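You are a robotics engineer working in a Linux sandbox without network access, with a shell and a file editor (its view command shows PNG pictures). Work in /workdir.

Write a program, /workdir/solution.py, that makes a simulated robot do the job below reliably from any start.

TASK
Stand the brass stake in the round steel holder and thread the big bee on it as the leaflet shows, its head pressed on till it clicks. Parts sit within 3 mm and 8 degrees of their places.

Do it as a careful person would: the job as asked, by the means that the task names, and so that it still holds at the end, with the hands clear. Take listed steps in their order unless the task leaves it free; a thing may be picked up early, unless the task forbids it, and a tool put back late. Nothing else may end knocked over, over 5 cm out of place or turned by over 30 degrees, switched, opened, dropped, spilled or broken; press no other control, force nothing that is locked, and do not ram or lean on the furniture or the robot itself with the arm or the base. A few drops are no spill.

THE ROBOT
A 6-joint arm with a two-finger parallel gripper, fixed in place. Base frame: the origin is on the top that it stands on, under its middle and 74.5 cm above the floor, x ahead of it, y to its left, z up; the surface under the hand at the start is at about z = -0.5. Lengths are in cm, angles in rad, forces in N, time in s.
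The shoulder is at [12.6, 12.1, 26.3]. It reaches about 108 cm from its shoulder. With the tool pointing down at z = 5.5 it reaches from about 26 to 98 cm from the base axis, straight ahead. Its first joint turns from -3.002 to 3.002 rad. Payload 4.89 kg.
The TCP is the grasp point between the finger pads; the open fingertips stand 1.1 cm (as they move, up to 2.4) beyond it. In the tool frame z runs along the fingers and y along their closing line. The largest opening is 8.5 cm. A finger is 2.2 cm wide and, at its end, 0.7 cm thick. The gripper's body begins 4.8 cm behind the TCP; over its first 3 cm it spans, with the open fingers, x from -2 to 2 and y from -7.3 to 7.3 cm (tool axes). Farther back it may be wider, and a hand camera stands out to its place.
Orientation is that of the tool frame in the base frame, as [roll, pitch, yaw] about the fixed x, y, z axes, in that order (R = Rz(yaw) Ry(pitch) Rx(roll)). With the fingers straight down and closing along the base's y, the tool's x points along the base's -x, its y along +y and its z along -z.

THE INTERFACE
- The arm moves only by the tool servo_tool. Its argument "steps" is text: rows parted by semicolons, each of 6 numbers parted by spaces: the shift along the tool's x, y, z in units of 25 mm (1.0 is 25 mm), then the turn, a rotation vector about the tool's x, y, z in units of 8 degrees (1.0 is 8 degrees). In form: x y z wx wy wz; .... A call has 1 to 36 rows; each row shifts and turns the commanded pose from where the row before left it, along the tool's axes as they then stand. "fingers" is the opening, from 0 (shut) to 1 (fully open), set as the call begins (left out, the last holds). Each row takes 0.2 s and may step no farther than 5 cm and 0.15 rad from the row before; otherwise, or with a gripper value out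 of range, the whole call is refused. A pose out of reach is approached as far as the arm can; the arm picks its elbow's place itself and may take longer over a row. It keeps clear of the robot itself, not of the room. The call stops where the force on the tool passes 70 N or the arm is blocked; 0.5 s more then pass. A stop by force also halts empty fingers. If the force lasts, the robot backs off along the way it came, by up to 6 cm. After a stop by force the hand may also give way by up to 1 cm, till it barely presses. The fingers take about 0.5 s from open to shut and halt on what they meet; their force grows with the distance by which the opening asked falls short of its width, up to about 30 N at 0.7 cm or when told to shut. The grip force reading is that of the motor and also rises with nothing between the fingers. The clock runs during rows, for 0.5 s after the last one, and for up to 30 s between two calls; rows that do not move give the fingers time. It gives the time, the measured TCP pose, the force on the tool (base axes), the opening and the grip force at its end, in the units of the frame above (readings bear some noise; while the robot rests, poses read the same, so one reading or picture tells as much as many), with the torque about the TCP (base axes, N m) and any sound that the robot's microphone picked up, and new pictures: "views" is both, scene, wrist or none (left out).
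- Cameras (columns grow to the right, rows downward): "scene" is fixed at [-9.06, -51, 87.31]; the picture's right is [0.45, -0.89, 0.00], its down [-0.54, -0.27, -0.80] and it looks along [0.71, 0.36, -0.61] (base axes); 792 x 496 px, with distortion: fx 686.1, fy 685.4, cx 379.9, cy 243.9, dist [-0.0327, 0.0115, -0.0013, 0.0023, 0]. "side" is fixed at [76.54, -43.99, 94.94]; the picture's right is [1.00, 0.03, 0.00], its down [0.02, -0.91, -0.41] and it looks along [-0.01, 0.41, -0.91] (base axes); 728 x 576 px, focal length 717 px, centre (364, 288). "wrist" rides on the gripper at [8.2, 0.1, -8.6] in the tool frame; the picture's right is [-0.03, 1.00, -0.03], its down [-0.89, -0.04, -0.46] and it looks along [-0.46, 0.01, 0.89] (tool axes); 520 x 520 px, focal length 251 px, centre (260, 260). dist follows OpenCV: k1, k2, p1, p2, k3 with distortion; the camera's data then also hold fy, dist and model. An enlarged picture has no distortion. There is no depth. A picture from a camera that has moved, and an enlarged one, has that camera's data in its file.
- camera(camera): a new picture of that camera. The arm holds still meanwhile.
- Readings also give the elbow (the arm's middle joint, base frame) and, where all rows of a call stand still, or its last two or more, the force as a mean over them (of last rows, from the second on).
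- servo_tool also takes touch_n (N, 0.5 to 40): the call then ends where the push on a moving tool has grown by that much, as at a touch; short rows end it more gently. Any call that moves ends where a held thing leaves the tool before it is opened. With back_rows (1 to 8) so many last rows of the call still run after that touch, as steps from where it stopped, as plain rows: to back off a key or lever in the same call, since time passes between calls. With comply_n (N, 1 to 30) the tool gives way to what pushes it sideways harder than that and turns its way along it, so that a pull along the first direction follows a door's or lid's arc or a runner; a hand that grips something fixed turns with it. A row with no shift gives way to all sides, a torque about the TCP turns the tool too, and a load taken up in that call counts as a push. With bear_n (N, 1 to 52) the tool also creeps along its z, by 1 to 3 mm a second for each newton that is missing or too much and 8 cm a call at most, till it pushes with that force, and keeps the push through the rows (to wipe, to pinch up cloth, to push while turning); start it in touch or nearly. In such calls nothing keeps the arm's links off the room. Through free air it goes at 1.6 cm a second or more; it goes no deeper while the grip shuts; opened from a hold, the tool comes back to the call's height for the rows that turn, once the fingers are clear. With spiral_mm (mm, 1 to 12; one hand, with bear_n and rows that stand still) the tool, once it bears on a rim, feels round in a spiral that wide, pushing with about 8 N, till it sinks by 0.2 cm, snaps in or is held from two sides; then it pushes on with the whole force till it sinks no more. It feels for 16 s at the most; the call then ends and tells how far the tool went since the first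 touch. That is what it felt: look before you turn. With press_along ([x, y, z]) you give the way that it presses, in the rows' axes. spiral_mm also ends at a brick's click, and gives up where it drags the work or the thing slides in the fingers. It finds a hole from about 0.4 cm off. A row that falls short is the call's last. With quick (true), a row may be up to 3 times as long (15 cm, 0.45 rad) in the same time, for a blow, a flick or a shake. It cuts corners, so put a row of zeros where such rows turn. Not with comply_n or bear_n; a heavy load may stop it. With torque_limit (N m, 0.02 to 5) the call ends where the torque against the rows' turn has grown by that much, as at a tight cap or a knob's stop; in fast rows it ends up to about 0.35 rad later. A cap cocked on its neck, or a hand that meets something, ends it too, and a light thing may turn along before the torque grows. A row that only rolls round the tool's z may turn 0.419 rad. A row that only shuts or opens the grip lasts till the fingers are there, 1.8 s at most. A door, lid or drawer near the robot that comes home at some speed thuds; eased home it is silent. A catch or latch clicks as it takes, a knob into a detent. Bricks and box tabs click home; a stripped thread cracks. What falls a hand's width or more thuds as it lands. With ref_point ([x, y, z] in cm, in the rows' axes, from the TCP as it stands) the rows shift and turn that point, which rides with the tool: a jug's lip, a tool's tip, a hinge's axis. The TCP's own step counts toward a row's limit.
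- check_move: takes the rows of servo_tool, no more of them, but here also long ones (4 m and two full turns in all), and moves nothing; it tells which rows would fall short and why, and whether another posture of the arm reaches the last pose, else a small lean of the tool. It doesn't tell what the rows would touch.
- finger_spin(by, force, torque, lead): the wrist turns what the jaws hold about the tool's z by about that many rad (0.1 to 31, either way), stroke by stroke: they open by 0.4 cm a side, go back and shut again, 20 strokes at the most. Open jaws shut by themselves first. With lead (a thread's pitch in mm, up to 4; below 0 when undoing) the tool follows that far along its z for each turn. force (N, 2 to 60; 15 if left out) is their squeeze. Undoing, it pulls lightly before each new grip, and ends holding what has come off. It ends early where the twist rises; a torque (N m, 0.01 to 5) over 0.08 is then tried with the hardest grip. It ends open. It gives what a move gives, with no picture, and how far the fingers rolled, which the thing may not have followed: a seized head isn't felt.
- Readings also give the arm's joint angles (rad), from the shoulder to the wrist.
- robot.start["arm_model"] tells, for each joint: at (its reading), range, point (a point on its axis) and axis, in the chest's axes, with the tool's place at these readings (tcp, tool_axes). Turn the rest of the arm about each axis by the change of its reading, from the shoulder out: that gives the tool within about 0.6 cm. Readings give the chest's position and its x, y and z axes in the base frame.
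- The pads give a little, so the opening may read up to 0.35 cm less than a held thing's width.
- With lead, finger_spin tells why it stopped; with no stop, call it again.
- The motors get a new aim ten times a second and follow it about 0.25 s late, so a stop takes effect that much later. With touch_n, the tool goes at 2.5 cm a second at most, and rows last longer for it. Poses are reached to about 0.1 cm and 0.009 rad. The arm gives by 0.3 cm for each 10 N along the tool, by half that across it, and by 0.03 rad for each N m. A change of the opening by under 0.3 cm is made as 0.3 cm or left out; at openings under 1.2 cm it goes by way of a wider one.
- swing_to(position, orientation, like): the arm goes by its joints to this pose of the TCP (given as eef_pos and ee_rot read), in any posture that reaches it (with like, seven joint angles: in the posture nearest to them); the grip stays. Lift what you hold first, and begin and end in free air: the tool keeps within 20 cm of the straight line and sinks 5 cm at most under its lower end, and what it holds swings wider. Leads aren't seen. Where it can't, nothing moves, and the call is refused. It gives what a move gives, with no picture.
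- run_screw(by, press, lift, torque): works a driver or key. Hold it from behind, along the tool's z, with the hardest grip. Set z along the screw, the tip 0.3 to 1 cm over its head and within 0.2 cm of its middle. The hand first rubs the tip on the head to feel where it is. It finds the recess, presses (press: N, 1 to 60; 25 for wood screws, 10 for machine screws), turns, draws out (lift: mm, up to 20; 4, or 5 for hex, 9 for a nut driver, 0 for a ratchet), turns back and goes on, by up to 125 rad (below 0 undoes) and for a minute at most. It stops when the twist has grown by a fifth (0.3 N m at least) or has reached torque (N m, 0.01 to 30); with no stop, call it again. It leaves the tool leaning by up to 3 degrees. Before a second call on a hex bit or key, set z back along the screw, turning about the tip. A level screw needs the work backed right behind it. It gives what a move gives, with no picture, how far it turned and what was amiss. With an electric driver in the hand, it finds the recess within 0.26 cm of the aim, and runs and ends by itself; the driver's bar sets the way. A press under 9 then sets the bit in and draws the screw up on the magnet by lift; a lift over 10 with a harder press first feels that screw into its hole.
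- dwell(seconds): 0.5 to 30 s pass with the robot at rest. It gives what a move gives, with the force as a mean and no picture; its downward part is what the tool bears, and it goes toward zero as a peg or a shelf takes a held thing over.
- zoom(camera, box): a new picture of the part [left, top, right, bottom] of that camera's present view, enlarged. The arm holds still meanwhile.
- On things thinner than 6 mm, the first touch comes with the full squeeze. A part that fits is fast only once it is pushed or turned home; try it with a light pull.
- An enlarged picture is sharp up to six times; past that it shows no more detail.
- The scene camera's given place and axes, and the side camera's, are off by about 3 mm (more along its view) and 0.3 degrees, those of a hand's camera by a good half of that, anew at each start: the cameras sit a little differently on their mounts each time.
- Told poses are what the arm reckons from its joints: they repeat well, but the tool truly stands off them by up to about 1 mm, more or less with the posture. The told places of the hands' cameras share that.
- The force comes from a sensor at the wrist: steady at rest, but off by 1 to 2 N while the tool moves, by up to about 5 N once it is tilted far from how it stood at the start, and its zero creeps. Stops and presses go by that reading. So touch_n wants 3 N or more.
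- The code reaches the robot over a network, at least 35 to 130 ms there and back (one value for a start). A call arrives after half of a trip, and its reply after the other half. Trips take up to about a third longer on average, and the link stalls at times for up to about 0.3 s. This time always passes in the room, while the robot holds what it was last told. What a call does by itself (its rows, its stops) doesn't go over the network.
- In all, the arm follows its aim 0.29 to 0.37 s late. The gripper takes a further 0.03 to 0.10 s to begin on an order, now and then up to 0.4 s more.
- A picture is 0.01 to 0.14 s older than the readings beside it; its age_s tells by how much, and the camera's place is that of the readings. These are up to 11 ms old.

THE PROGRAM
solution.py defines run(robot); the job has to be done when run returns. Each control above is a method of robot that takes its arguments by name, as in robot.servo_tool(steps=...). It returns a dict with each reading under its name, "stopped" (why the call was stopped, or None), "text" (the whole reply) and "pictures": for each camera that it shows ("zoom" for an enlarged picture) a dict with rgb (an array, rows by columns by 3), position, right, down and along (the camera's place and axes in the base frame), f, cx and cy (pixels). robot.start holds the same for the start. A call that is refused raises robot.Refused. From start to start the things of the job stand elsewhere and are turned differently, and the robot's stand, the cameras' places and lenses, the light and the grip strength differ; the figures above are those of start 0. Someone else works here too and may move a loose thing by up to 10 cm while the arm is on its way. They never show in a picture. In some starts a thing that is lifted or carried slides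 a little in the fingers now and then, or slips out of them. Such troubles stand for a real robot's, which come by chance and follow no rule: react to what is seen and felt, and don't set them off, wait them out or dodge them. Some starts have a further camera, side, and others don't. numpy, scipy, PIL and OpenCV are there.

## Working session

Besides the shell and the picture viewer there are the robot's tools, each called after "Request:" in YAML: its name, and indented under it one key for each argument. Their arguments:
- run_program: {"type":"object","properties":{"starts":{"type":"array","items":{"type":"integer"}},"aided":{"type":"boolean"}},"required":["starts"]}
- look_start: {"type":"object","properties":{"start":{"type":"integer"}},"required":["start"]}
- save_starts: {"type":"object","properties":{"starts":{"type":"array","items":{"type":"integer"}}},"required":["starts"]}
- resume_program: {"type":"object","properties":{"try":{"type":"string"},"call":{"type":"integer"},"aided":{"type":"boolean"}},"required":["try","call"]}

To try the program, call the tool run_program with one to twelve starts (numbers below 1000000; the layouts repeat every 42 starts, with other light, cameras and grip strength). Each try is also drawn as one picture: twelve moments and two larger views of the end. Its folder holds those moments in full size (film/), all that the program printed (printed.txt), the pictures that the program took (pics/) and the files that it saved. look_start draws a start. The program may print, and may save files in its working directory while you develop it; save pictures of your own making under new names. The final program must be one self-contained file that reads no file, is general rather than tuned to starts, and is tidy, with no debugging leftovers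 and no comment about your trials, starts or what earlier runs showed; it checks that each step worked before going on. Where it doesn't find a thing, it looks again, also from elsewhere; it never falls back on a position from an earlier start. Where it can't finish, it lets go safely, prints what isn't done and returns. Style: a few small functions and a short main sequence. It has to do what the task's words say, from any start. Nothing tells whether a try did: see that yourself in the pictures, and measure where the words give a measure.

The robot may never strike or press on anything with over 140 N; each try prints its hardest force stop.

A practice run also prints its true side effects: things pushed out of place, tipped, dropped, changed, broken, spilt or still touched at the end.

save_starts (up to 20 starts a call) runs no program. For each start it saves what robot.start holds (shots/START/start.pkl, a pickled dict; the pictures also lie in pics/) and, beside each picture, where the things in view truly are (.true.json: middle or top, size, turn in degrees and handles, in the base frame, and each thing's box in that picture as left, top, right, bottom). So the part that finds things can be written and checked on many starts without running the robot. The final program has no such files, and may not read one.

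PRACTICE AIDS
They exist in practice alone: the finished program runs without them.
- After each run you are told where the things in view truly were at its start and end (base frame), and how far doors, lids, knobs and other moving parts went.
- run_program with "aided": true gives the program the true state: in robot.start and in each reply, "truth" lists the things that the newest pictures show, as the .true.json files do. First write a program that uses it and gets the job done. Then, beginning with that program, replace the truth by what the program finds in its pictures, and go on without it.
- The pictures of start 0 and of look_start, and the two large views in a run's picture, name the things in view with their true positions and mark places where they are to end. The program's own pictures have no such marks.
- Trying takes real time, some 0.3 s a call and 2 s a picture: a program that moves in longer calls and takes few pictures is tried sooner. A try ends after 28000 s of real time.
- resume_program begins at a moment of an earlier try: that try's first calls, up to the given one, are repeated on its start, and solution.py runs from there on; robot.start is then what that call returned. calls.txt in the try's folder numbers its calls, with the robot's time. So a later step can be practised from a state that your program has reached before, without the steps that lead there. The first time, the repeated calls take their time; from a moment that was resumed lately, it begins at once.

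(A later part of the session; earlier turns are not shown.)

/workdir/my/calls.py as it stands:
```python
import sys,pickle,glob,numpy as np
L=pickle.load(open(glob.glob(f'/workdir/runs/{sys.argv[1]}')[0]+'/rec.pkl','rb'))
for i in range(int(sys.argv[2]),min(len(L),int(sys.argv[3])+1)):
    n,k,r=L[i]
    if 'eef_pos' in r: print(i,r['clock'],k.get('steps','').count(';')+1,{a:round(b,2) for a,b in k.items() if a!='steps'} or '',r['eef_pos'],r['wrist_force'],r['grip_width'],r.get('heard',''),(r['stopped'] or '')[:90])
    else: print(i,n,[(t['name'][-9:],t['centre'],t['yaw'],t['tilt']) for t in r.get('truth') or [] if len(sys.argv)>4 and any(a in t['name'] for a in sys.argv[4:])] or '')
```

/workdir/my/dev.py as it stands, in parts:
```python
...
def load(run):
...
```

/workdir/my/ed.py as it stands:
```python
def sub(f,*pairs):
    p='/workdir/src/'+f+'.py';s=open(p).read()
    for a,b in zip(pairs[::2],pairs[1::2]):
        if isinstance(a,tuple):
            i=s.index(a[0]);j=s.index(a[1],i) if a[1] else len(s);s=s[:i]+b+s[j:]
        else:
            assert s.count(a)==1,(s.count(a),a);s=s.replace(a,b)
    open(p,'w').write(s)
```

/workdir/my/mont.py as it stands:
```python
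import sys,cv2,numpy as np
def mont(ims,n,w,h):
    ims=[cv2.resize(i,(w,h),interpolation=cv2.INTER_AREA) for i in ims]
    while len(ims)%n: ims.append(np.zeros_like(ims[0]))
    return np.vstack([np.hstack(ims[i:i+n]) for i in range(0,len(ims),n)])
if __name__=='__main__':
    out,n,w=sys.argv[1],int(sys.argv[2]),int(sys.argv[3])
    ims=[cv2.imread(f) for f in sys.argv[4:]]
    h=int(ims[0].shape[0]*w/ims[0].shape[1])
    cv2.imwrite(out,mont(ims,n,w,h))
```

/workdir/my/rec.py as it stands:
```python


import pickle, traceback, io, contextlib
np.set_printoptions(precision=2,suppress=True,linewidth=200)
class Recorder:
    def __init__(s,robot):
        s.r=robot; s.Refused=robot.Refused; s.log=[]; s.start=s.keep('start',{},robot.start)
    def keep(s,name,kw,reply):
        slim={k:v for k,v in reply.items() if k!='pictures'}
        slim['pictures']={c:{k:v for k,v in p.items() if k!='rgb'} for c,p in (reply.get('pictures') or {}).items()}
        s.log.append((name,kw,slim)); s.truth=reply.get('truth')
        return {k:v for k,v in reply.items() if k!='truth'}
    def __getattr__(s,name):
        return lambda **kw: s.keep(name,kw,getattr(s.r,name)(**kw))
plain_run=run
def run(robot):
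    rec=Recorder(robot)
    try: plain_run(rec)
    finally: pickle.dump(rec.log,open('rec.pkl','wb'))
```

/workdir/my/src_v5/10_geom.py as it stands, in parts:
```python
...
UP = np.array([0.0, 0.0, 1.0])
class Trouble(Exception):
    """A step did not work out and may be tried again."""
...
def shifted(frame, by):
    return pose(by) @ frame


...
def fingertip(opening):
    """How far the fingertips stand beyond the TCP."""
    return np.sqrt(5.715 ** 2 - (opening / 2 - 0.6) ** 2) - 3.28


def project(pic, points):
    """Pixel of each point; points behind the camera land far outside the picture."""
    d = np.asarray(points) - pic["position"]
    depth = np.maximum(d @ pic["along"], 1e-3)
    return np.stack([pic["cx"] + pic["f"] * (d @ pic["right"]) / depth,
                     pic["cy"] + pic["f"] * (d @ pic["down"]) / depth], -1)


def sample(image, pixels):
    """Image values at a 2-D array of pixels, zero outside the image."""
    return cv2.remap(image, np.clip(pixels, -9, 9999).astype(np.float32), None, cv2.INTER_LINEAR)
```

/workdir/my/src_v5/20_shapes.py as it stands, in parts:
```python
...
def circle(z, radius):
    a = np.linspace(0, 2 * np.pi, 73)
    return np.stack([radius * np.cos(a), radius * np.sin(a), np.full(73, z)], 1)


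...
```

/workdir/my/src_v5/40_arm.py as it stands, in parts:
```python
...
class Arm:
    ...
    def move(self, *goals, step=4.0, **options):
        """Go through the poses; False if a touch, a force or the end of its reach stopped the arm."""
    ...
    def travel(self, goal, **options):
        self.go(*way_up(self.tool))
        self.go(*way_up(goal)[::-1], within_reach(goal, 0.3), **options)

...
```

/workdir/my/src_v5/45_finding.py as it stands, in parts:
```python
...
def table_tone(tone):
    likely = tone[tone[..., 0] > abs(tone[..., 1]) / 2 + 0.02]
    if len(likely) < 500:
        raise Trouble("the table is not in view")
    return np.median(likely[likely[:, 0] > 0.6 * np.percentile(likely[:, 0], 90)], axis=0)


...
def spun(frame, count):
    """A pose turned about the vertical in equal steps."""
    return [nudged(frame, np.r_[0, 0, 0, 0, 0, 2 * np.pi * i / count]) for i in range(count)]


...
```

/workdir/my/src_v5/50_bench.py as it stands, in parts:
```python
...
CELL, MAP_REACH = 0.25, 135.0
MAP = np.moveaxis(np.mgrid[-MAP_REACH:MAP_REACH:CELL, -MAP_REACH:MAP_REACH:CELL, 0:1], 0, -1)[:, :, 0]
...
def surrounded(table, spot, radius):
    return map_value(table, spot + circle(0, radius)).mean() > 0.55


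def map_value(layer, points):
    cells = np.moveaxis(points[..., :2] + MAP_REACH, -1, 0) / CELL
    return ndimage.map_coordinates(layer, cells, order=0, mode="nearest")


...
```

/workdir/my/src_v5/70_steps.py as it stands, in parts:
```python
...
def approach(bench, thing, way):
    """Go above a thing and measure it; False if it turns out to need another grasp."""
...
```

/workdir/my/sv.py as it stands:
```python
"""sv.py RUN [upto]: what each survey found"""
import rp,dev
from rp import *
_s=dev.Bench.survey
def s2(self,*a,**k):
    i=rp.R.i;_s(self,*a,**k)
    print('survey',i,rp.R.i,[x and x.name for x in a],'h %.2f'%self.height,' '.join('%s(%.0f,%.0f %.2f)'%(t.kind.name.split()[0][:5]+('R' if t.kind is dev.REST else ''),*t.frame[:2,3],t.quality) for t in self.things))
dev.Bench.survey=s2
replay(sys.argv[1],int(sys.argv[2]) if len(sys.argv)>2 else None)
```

View /workdir/my/b.png

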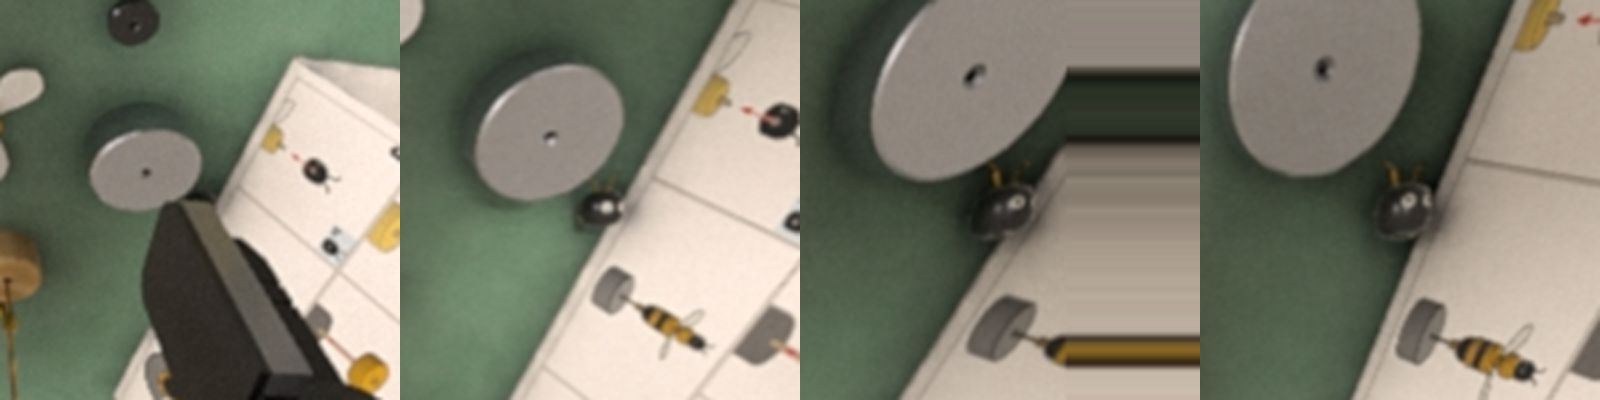

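View /workdir/my/a.png

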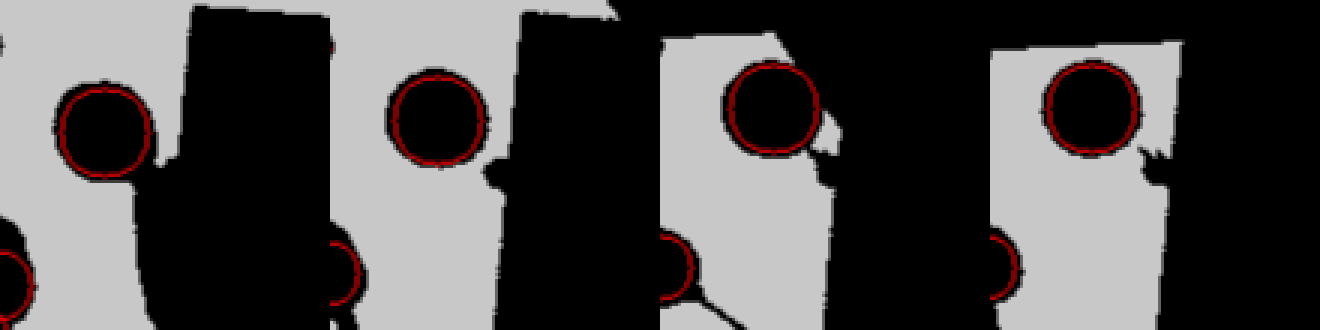

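```bash
cd /workdir/my; cat > e5.py <<'E'
from ed import sub
sub('45_finding',('def table_tone(tone):','def spun('),'''def table_tone(tone):
    """How green a pixel has to be to show the table rather than something grey, and how warm the table is."""
    pale = tone[(abs(tone[..., 1] - np.percentile(tone[..., 1], 30)) < 0.22) & (tone[..., 2] < GLARE)]
    grey, green = np.percentile(pale[:, 0], (15, 97))
    for _ in range(3):
        greener = pale[:, 0] > (grey + green) / 2
        grey, green = np.median(pale[~greener, 0]), np.median(pale[greener, 0])
    if not green - grey > 0.04:
        raise Trouble("the table is not in view")
    return grey + 0.55 * (green - grey), np.median(pale[greener, 1])


def ground_masks(pic):
    """Where a picture shows the green table top, and where the wooden floor."""
    tone = tones(pic)
    green, warm = table_tone(tone)
    table = (tone[..., 0] > green) & (abs(tone[..., 1] - warm) < 0.27) & (tone[..., 2] < GLARE)
    floor = cv2.morphologyEx(np.uint8(tone[..., 1] > warm + 0.4), cv2.MORPH_OPEN, np.ones((45, 45)))
    return np.uint8(table), cv2.dilate(floor, np.ones((7, 7)))


''','def tones(pic):','''GLARE = 5.45  # the brightness at which colours wash out


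def tones(pic):''')
sub('50_bench',('def islands(table):','def map_value('),'''def patches(solid, smallest):
    """Middles and radii of the small patches of a map, largest first."""
    depth = cv2.GaussianBlur(CELL * cv2.distanceTransform(solid, cv2.DIST_L2, 5), (0, 0), 1)
    peaks = (depth == cv2.dilate(depth, np.ones((9, 9)))) & (depth > smallest) & (depth < 5)
    return sorted(zip(MAP[peaks], depth[peaks]), key=lambda patch: -patch[1])


def islands(table, thorough):
    """The patches that the table surrounds; if thorough, also those that touch something larger."""
    solid = cv2.morphologyEx(1 - table, cv2.MORPH_CLOSE, np.ones((3, 3)))
    bumps = cv2.morphologyEx(solid, cv2.MORPH_TOPHAT, cv2.getStructuringElement(cv2.MORPH_ELLIPSE, (19, 19)))
    return [(spot, size) for layer, smallest, share in ((solid, 0.45, 0.55), (bumps * thorough, 0.6, 0.35))
            for spot, size in patches(layer, smallest) if share_round(table, spot, 1.3 * size + 0.8) > share]


def share_round(table, spot, radius):
    return map_value(table, spot + circle(0, radius)).mean()


''','islands(table):\n            balls','islands(table, sought is not None):\n            balls',
'''            if thing and (thing.quality > 0.7 or surrounded(table, thing.frame[:3, 3], thing.kind.radius + 1.2)):
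''','''            doubt = thing and 0.9 - share_round(table, thing.frame[:3, 3], thing.kind.radius + 1.2)
            if thing and thing.quality > min(doubt, 0.7):
''')
E
python e5.py; cat > bp.py <<'E'
"""bp.py RUN call.. : islands with bumps on the wide pictures"""
from dev import *
ims=[]
for a in sys.argv[1:]:
  r,lo,hi=a.split(':');L=load(r)
  for i,(n,k,rr) in enumerate(L):
    if int(lo)<=i<=int(hi) and n=='zoom' and k['box'][2]-k['box'][0]>500:
        p=rr['pictures']['zoom'];p={k:np.array(v) if k in('position','right','down','along') else v for k,v in p.items()}
        t=sample(ground_masks(p)[0],project(p,MAP+0.6*UP));im=p['rgb'][...,::-1].copy()
        for th,col in((True,(255,0,0)),(False,(0,0,255))):
            for s,z in islands(t,th):
                cv2.polylines(im,[np.int32(project(p,s+circle(0.6,z)))],1,col,1+th)
        ims.append(im)
cv2.imwrite('a.png',mont(ims[:8],4,480,480))
E
python bp.py 028_start131:46:97
```

```text
(no output)
```

View /workdir/my/a.png

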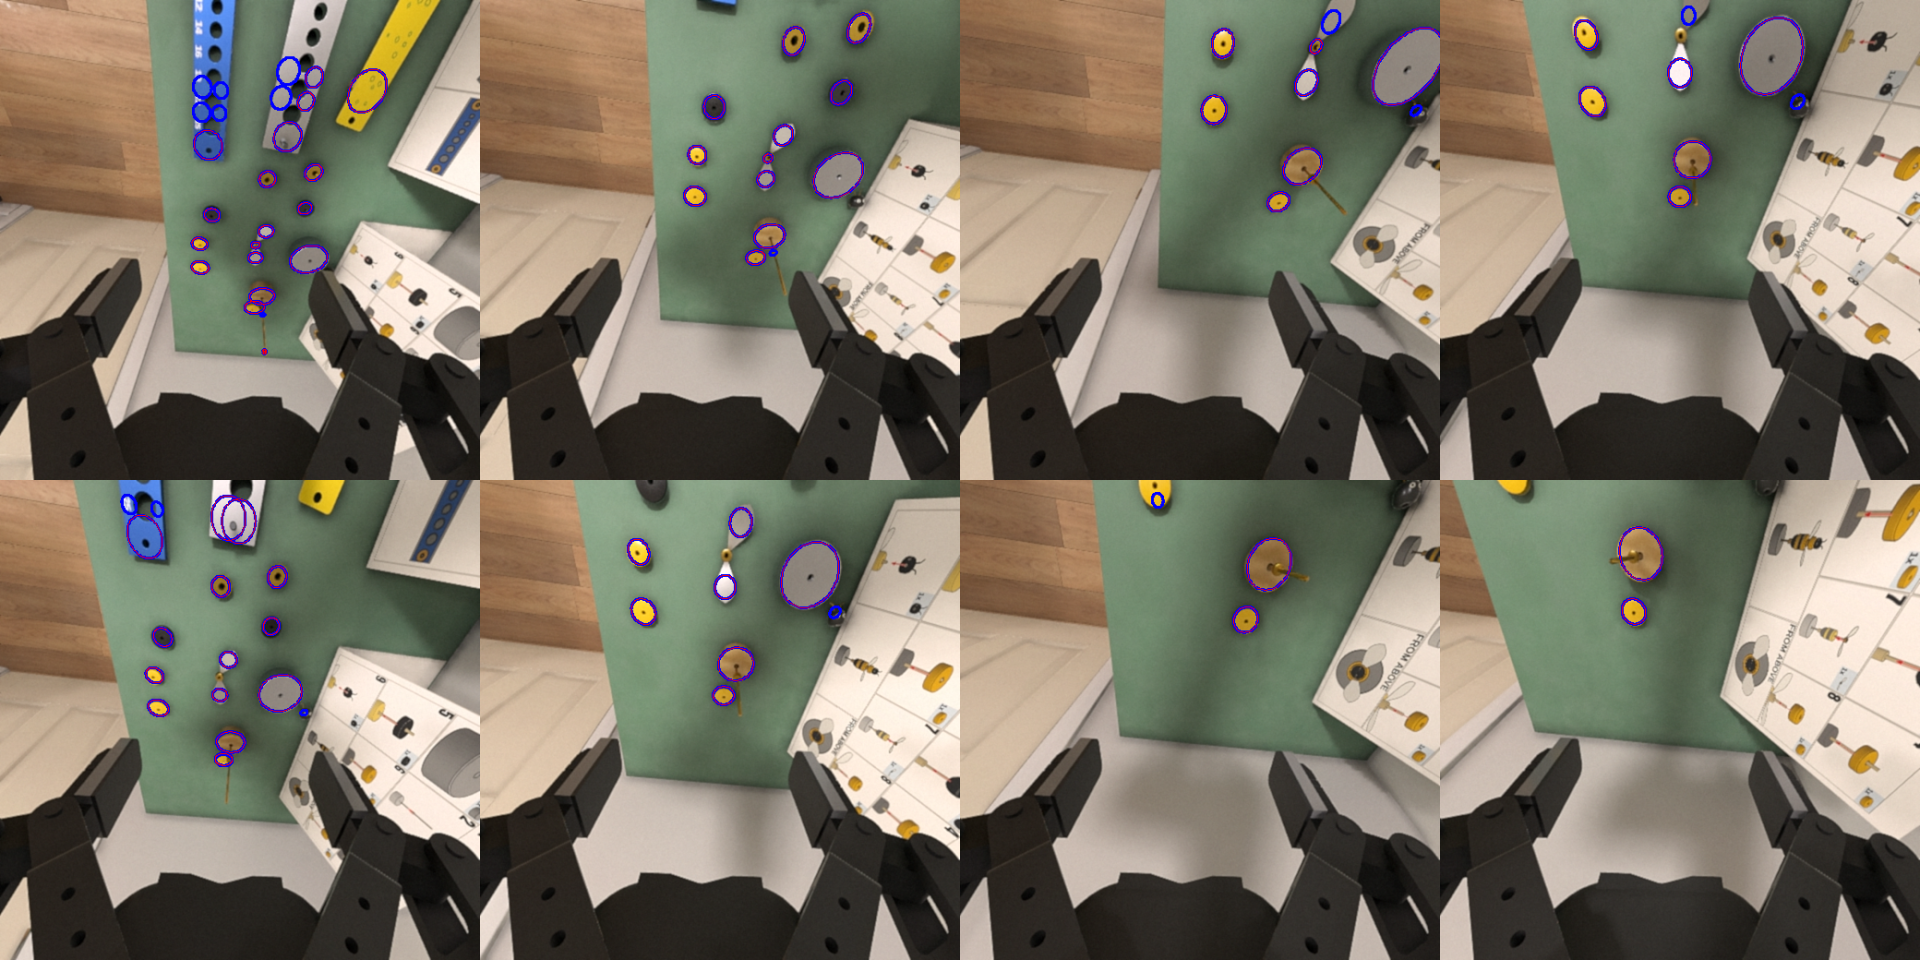

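```bash
cd /workdir/my; cat > e6.py <<'E'
from ed import sub
sub('50_bench',('def patches(solid','def share_round('),'''def patches(table, solid, smallest, share):
    """Middles and radii of the small patches of a map that have this share of table round them, largest first."""
    depth = cv2.GaussianBlur(CELL * cv2.distanceTransform(solid, cv2.DIST_L2, 5), (0, 0), 1)
    peaks = (depth == cv2.dilate(depth, np.ones((9, 9)))) & (depth > smallest) & (depth < 5)
    found = sorted(zip(MAP[peaks], depth[peaks]), key=lambda patch: -patch[1])
    return [(spot, size) for spot, size in found if share_round(table, spot, 1.3 * size + 0.8) > share]


def islands(table, thorough):
    """The patches that the table surrounds; if thorough, also those that touch something larger."""
    solid = cv2.morphologyEx(1 - table, cv2.MORPH_CLOSE, np.ones((3, 3)))
    bumps = cv2.morphologyEx(solid, cv2.MORPH_TOPHAT, cv2.getStructuringElement(cv2.MORPH_ELLIPSE, (19, 19)))
    found = patches(table, solid, 0.45, 0.55)
    return found + [bump for bump in patches(table, bumps, 0.5, 0.35)
                    if thorough and all(norm(bump[0] - spot) > 1 for spot, _ in found)]


''')
sub('70_steps',('    arm.travel(shifted(tool, 1.5 * UP), fingers=2 / 8.5)','def approach('),'''    arm.travel(shifted(tool, 6 * UP), fingers=2 / 8.5)
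    if arm.move(shifted(tool, UP), touch_n=5):
        arm.move(shifted(tool, -UP), step=0.12, touch_n=4)
    felt = arm.tool[2, 3] - fingertip(arm.width)
    if arm.reply["stopped"] and abs(felt - bench.height) < 0.8:
        bench.height, bench.height_doubt = felt, 0.1


''')
E
python e6.py; cat > fh.py <<'E'
"""visual vs felt table height"""
from dev import *
for d in sorted(glob.glob('/workdir/runs/02[678]*')):
    L=pickle.load(open(d+'/rec.pkl','rb'))
    i=next(i for i,(n,k,r) in enumerate(L) if k.get('touch_n')==4)
    print('%s %.2f'%(d[-9:],L[i][2]['eef_pos'][2]-(L[i-1][2]['eef_pos'][2]-1.5)),end=' | ')
E
python fh.py; ./build.sh rec.py; cat build.sh
```

```text
6_start15 0.05 | 6_start29 0.09 | 6_start31 0.04 | 6_start34 0.07 | 6_start36 0.23 | 6_start37 0.09 | 6_start38 0.02 | 6_start39 -0.05 | 6_start40 0.10 | 6_start41 -0.09 | _start100 0.16 | _start101 -0.09 | _start102 0.13 | _start103 0.01 | _start104 0.06 | _start105 0.01 | _start106 0.12 | _start107 0.06 | _start108 0.03 | _start109 0.10 | _start110 0.22 | _start111 0.20 | _start126 0.04 | _start127 0.19 | _start128 0.26 | _start129 0.05 | _start130 -0.01 | _start131 -0.14 | _start132 1.39 | _start133 0.10 | _start134 -0.10 | _start135 0.18 | _start136 0.08 | _start138 0.06 | 1260 solution.py
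#!/bin/bash
# usage: build.sh [extra files]
cd /workdir; cat src/*.py "$@" > solution.py; python -m py_compile solution.py && wc -l solution.pycat: rec.py: No such file or directory
```

```bash
cd /workdir; sed -i 's/abs(felt - bench.height) < 0.8/abs(felt - bench.height) < 0.6/' src/70_steps.py; my/build.sh my/rec.py; cp -r src my/src_v6
```

```text
1279 solution.py
```

Request:
resume_program:
  try: "028_start131"
  call: 47
  aided: true

```text
start 131: the program ran to its end; ended at 613 s after 326 calls; force stops 0; side effects: none; picture: runs/029_start131/film.png
truly, at the start (base frame, cm): round steel holder middle [73.6, 8.6, 1.4], turned -91.0 degrees; brass stake middle [86.2, 0.1, 8.3], turned 4.0 degrees; tapered tail bead middle [62.7, 5.7, 0.7], turned 78.0 degrees; flat bead middle [79.3, -14.1, 0.2], turned 35.0 degrees; flat bead middle [65.3, -11.2, 0.2], turned -64.0 degrees; flat bead middle [93.4, -1.4, 0.2], turned 160.0 degrees; pair of large wings middle [72.0, -1.4, 0.3], turned -12.0 degrees; barrel bead middle [72.1, -13.7, 0.5], turned -6.0 degrees; bee head middle [92.1, 10.2, 0.9], turned 46.0 degrees; thumb nut middle [56.2, 5.9, 0.4], turned 68.0 degrees; thumb nut middle [57.7, -1.7, 0.4], turned 58.0 degrees; cutter die middle [41.9, 1.0, 2.2], turned -7.0 degrees; can strip middle [39.2, 11.9, 0.9], turned -16.0 degrees; strip rest middle [39.2, 11.9, 0.3], turned -16.0 degrees; guide plate middle [44.0, -10.5, 0.4], turned -4.0 degrees; cutter leaflet middle [34.5, 29.1, 12.9], turned -5.0 degrees
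truly, at the end (base frame, cm): round steel holder middle [73.6, 8.6, 1.4], turned -91.0 degrees; brass stake middle [73.7, 8.4, 8.3], turned 14.0 degrees; tapered tail bead middle [73.7, 8.4, 8.3], turned 86.0 degrees; flat bead middle [73.8, 8.4, 9.8], turned 56.0 degrees; flat bead middle [73.8, 8.4, 10.9], turned -33.0 degrees; flat bead middle [73.8, 8.3, 12.0], turned 170.0 degrees; pair of large wings middle [73.8, 9.1, 13.2], turned 1.0 degrees; barrel bead middle [73.9, 8.3, 14.4], turned 13.0 degrees; bee head middle [74.0, 8.2, 16.9], turned 1.0 degrees; bee leaflet middle [87.4, 25.2, 12.9], turned -5.0 degrees; wooden stake rest middle [86.3, 0.2, 1.2], turned -43.0 degrees; thumb nut middle [56.2, 5.9, 0.4], turned 68.0 degrees; thumb nut middle [57.7, -1.7, 0.4], turned 58.0 degrees
Setback: the head slipped out of the fingers.
```

```bash
cd /workdir/my; python sv.py 029_start131; python calls.py 029_start131 60 140 | grep -v zoom | cut -c1-120
```

```text
survey 4 32 [] h -0.50 black(65,-11 0.79) thumb(56,6 0.64) thumb(58,-2 0.74) tail(63,6 0.67) holde(74,9 0.97) yello(79,-14 0.87) barre(72,-14 0.83) wings(72,-2 0.86) stakeR(86,0 0.89) stake(86,0 0.78) yello(93,-1 0.91)
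survey 36 72 ['head'] h -0.30 thumb(56,6 0.61) thumb(58,-2 0.60) black(65,-11 0.78) tail(63,6 0.76) holde(74,9 0.96) yello(79,-14 0.88) wings(72,-2 0.88) barre(72,-14 0.84) head(79,15 0.65) stakeR(86,0 0.78) stake(86,0 0.83) yello(93,-1 0.94)
Setback: the head slipped out of the fingers.
survey 94 119 ['stake'] h -0.30 black(65,-11 0.77) thumb(58,-2 0.76) thumb(56,6 0.68) tail(63,6 0.54) holde(74,9 0.96) yello(79,-14 0.87) wings(72,-2 0.92) barre(72,-14 0.88) stakeR(86,0 0.96) stake(86,0 0.73) yello(93,-1 0.86) head(91,-13 0.64)
65 169.2 5  [68.78, -9.18, 30.99] [-0.4, 0.4, -0.4] 8.49  
66 171.8 9 {'fingers': 1.0} [82.78, -14.43, 31.01] [-0.3, 0.4, 0.0] 8.49  
70 174.4 5  [82.77, -14.43, 31.01] [-0.3, 0.6, 0.2] 8.49  
71 177.1 9 {'fingers': 1.0} [82.99, -0.45, 30.99] [0.3, 0.0, 0.0] 8.49  
73 184.4 5  [82.99, -0.45, 30.99] [-0.1, 0.1, -0.1] 8.49  
74 189.5 21 {'fingers': 0.87} [78.91, 14.14, 7.49] [0.0, 0.6, 0.1] 7.41  
76 191.0 2  [78.83, 14.06, 6.02] [-0.1, 0.4, 0.6] 7.41  
77 193.5 2 {'touch_n': 5} [78.85, 14.05, 2.43] [-0.1, 0.2, 0.4] 7.41  
78 195.1 2 {'fingers': 0.0} [78.89, 14.01, 2.76] [-0.4, -0.6, 5.9] 2.48  
79 197.0 5  [78.82, 14.03, 5.93] [0.3, 0.6, -0.3] 2.48  
80 202.4 23  [95.71, -14.11, 4.69] [-0.2, 0.0, 0.0] 2.48  
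82 204.3 4  [95.91, -13.34, 4.78] [-0.2, 0.2, -0.5] 2.48  
83 206.4 2 {'touch_n': 4} [95.83, -13.25, 3.06] [-0.1, 0.2, 1.0] 2.48  stopped in row 2: the force on the tool changed b
84 207.8 2 {'fingers': 0.47} [95.83, -13.24, 3.05] [-0.3, 0.3, 0.0] 3.91  
85 209.8 6  [95.84, -13.25, 7.26] [0.0, 0.1, -0.2] 3.96  
86 212.6 8  [92.76, -12.8, 30.98] [0.2, 0.2, -0.5] 3.96  
87 217.9 22 {'fingers': 0.46} [94.53, -13.05, 7.34] [-0.5, -0.2, 0.0] 3.91  
89 219.4 2  [94.73, -13.58, 5.87] [-0.5, 0.4, 0.4] 3.91  
90 221.9 2 {'touch_n': 5} [94.76, -13.59, 2.4] [-0.1, 0.1, 0.6] 3.91  
91 223.3 2 {'fingers': 0.0} [94.75, -13.58, 2.4] [-0.4, 0.0, 0.7] 2.39  
92 225.2 5  [94.72, -13.57, 5.91] [-0.4, -0.2, -0.6] 2.39  
93 229.9 23  [89.12, -12.53, 5.96] [0.4, 0.1, -0.5] 0.0  stopped in row 20: the held thing left the tool; the commanded 
94 232.3 8  [89.09, -12.5, 31.04] [0.4, 0.3, -0.6] 0.0  
95 234.2 5  [89.09, -12.5, 31.01] [0.1, 0.3, -0.9] 0.0  
96 239.6 22 {'fingers': 1.0} [61.12, 1.93, 31.1] [0.4, -0.1, -0.1] 8.51  
104 249.2 5  [61.11, 1.93, 31.1] [0.3, 0.2, 0.0] 8.51  
105 252.1 10 {'fingers': 1.0} [78.92, -1.23, 30.85] [-0.5, 0.2, 0.0] 8.51  
111 257.9 5  [78.92, -1.22, 31.05] [0.0, 0.2, -0.3] 8.51  
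112 260.6 9 {'fingers': 1.0} [92.96, -6.64, 30.98] [-0.3, 0.2, 0.1] 8.51  
117 265.2 5  [92.96, -6.64, 30.98] [-0.3, 0.1, -0.1] 8.51  
118 267.8 9 {'fingers': 1.0} [93.05, 7.35, 31.0] [-0.3, 0.1, 0.1] 8.51  
120 275.1 5  [93.05, 7.35, 31.0] [-0.3, -0.1, 0.0] 8.51  
121 279.0 15 {'fingers': 0.46} [91.34, -12.67, 7.21] [0.3, 0.0, 0.5] 3.96  
123 280.6 2  [91.18, -12.82, 5.72] [0.0, 0.0, 0.2] 3.96  
124 283.0 2 {'touch_n': 5} [91.17, -12.88, 2.24] [0.5, 0.3, 0.3] 3.96  
125 284.4 2 {'fingers': 0.0} [91.17, -12.88, 2.24] [0.3, 0.5, 0.0] 2.32  
126 286.2 5  [91.15, -12.88, 5.71] [0.7, 0.2, -0.6] 2.32  
127 289.3 11  [88.56, -10.42, 4.26] [0.2, -0.1, 0.1] 2.32  
129 290.7 2  [88.48, -10.57, 4.25] [0.3, -0.1, 0.1] 2.32  
130 292.6 2 {'touch_n': 4} [88.59, -10.46, 2.25] [-0.1, 0.1, -0.2] 2.32  
131 294.0 2 {'fingers': 0.45} [88.59, -10.46, 2.25] [0.0, 0.0, 0.0] 3.84  
132 296.0 6  [88.58, -10.47, 6.52] [0.4, 0.2, -0.5] 3.84  
133 298.7 8  [88.55, -10.54, 31.0] [0.5, 0.3, -0.5] 3.84  
134 302.4 14 {'fingers': 0.46} [86.99, -10.24, 7.39] [-0.3, 0.0, 0.3] 3.84  
136 304.0 2  [87.1, -10.28, 5.91] [0.1, -0.1, 0.2] 3.84  
137 306.4 2 {'touch_n': 5} [87.07, -10.3, 2.35] [-0.5, 0.3, 0.4] 3.84  
138 307.8 2 {'fingers': 0.0} [87.06, -10.3, 2.37] [-0.3, 0.0, 1.2] 2.37  
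139 309.7 5  [87.07, -10.3, 5.84] [-0.4, 0.1, -0.4] 2.37  
140 314.4 19  [61.2, 12.62, 4.26] [1.3, 0.1, 0.1] 2.37  
```

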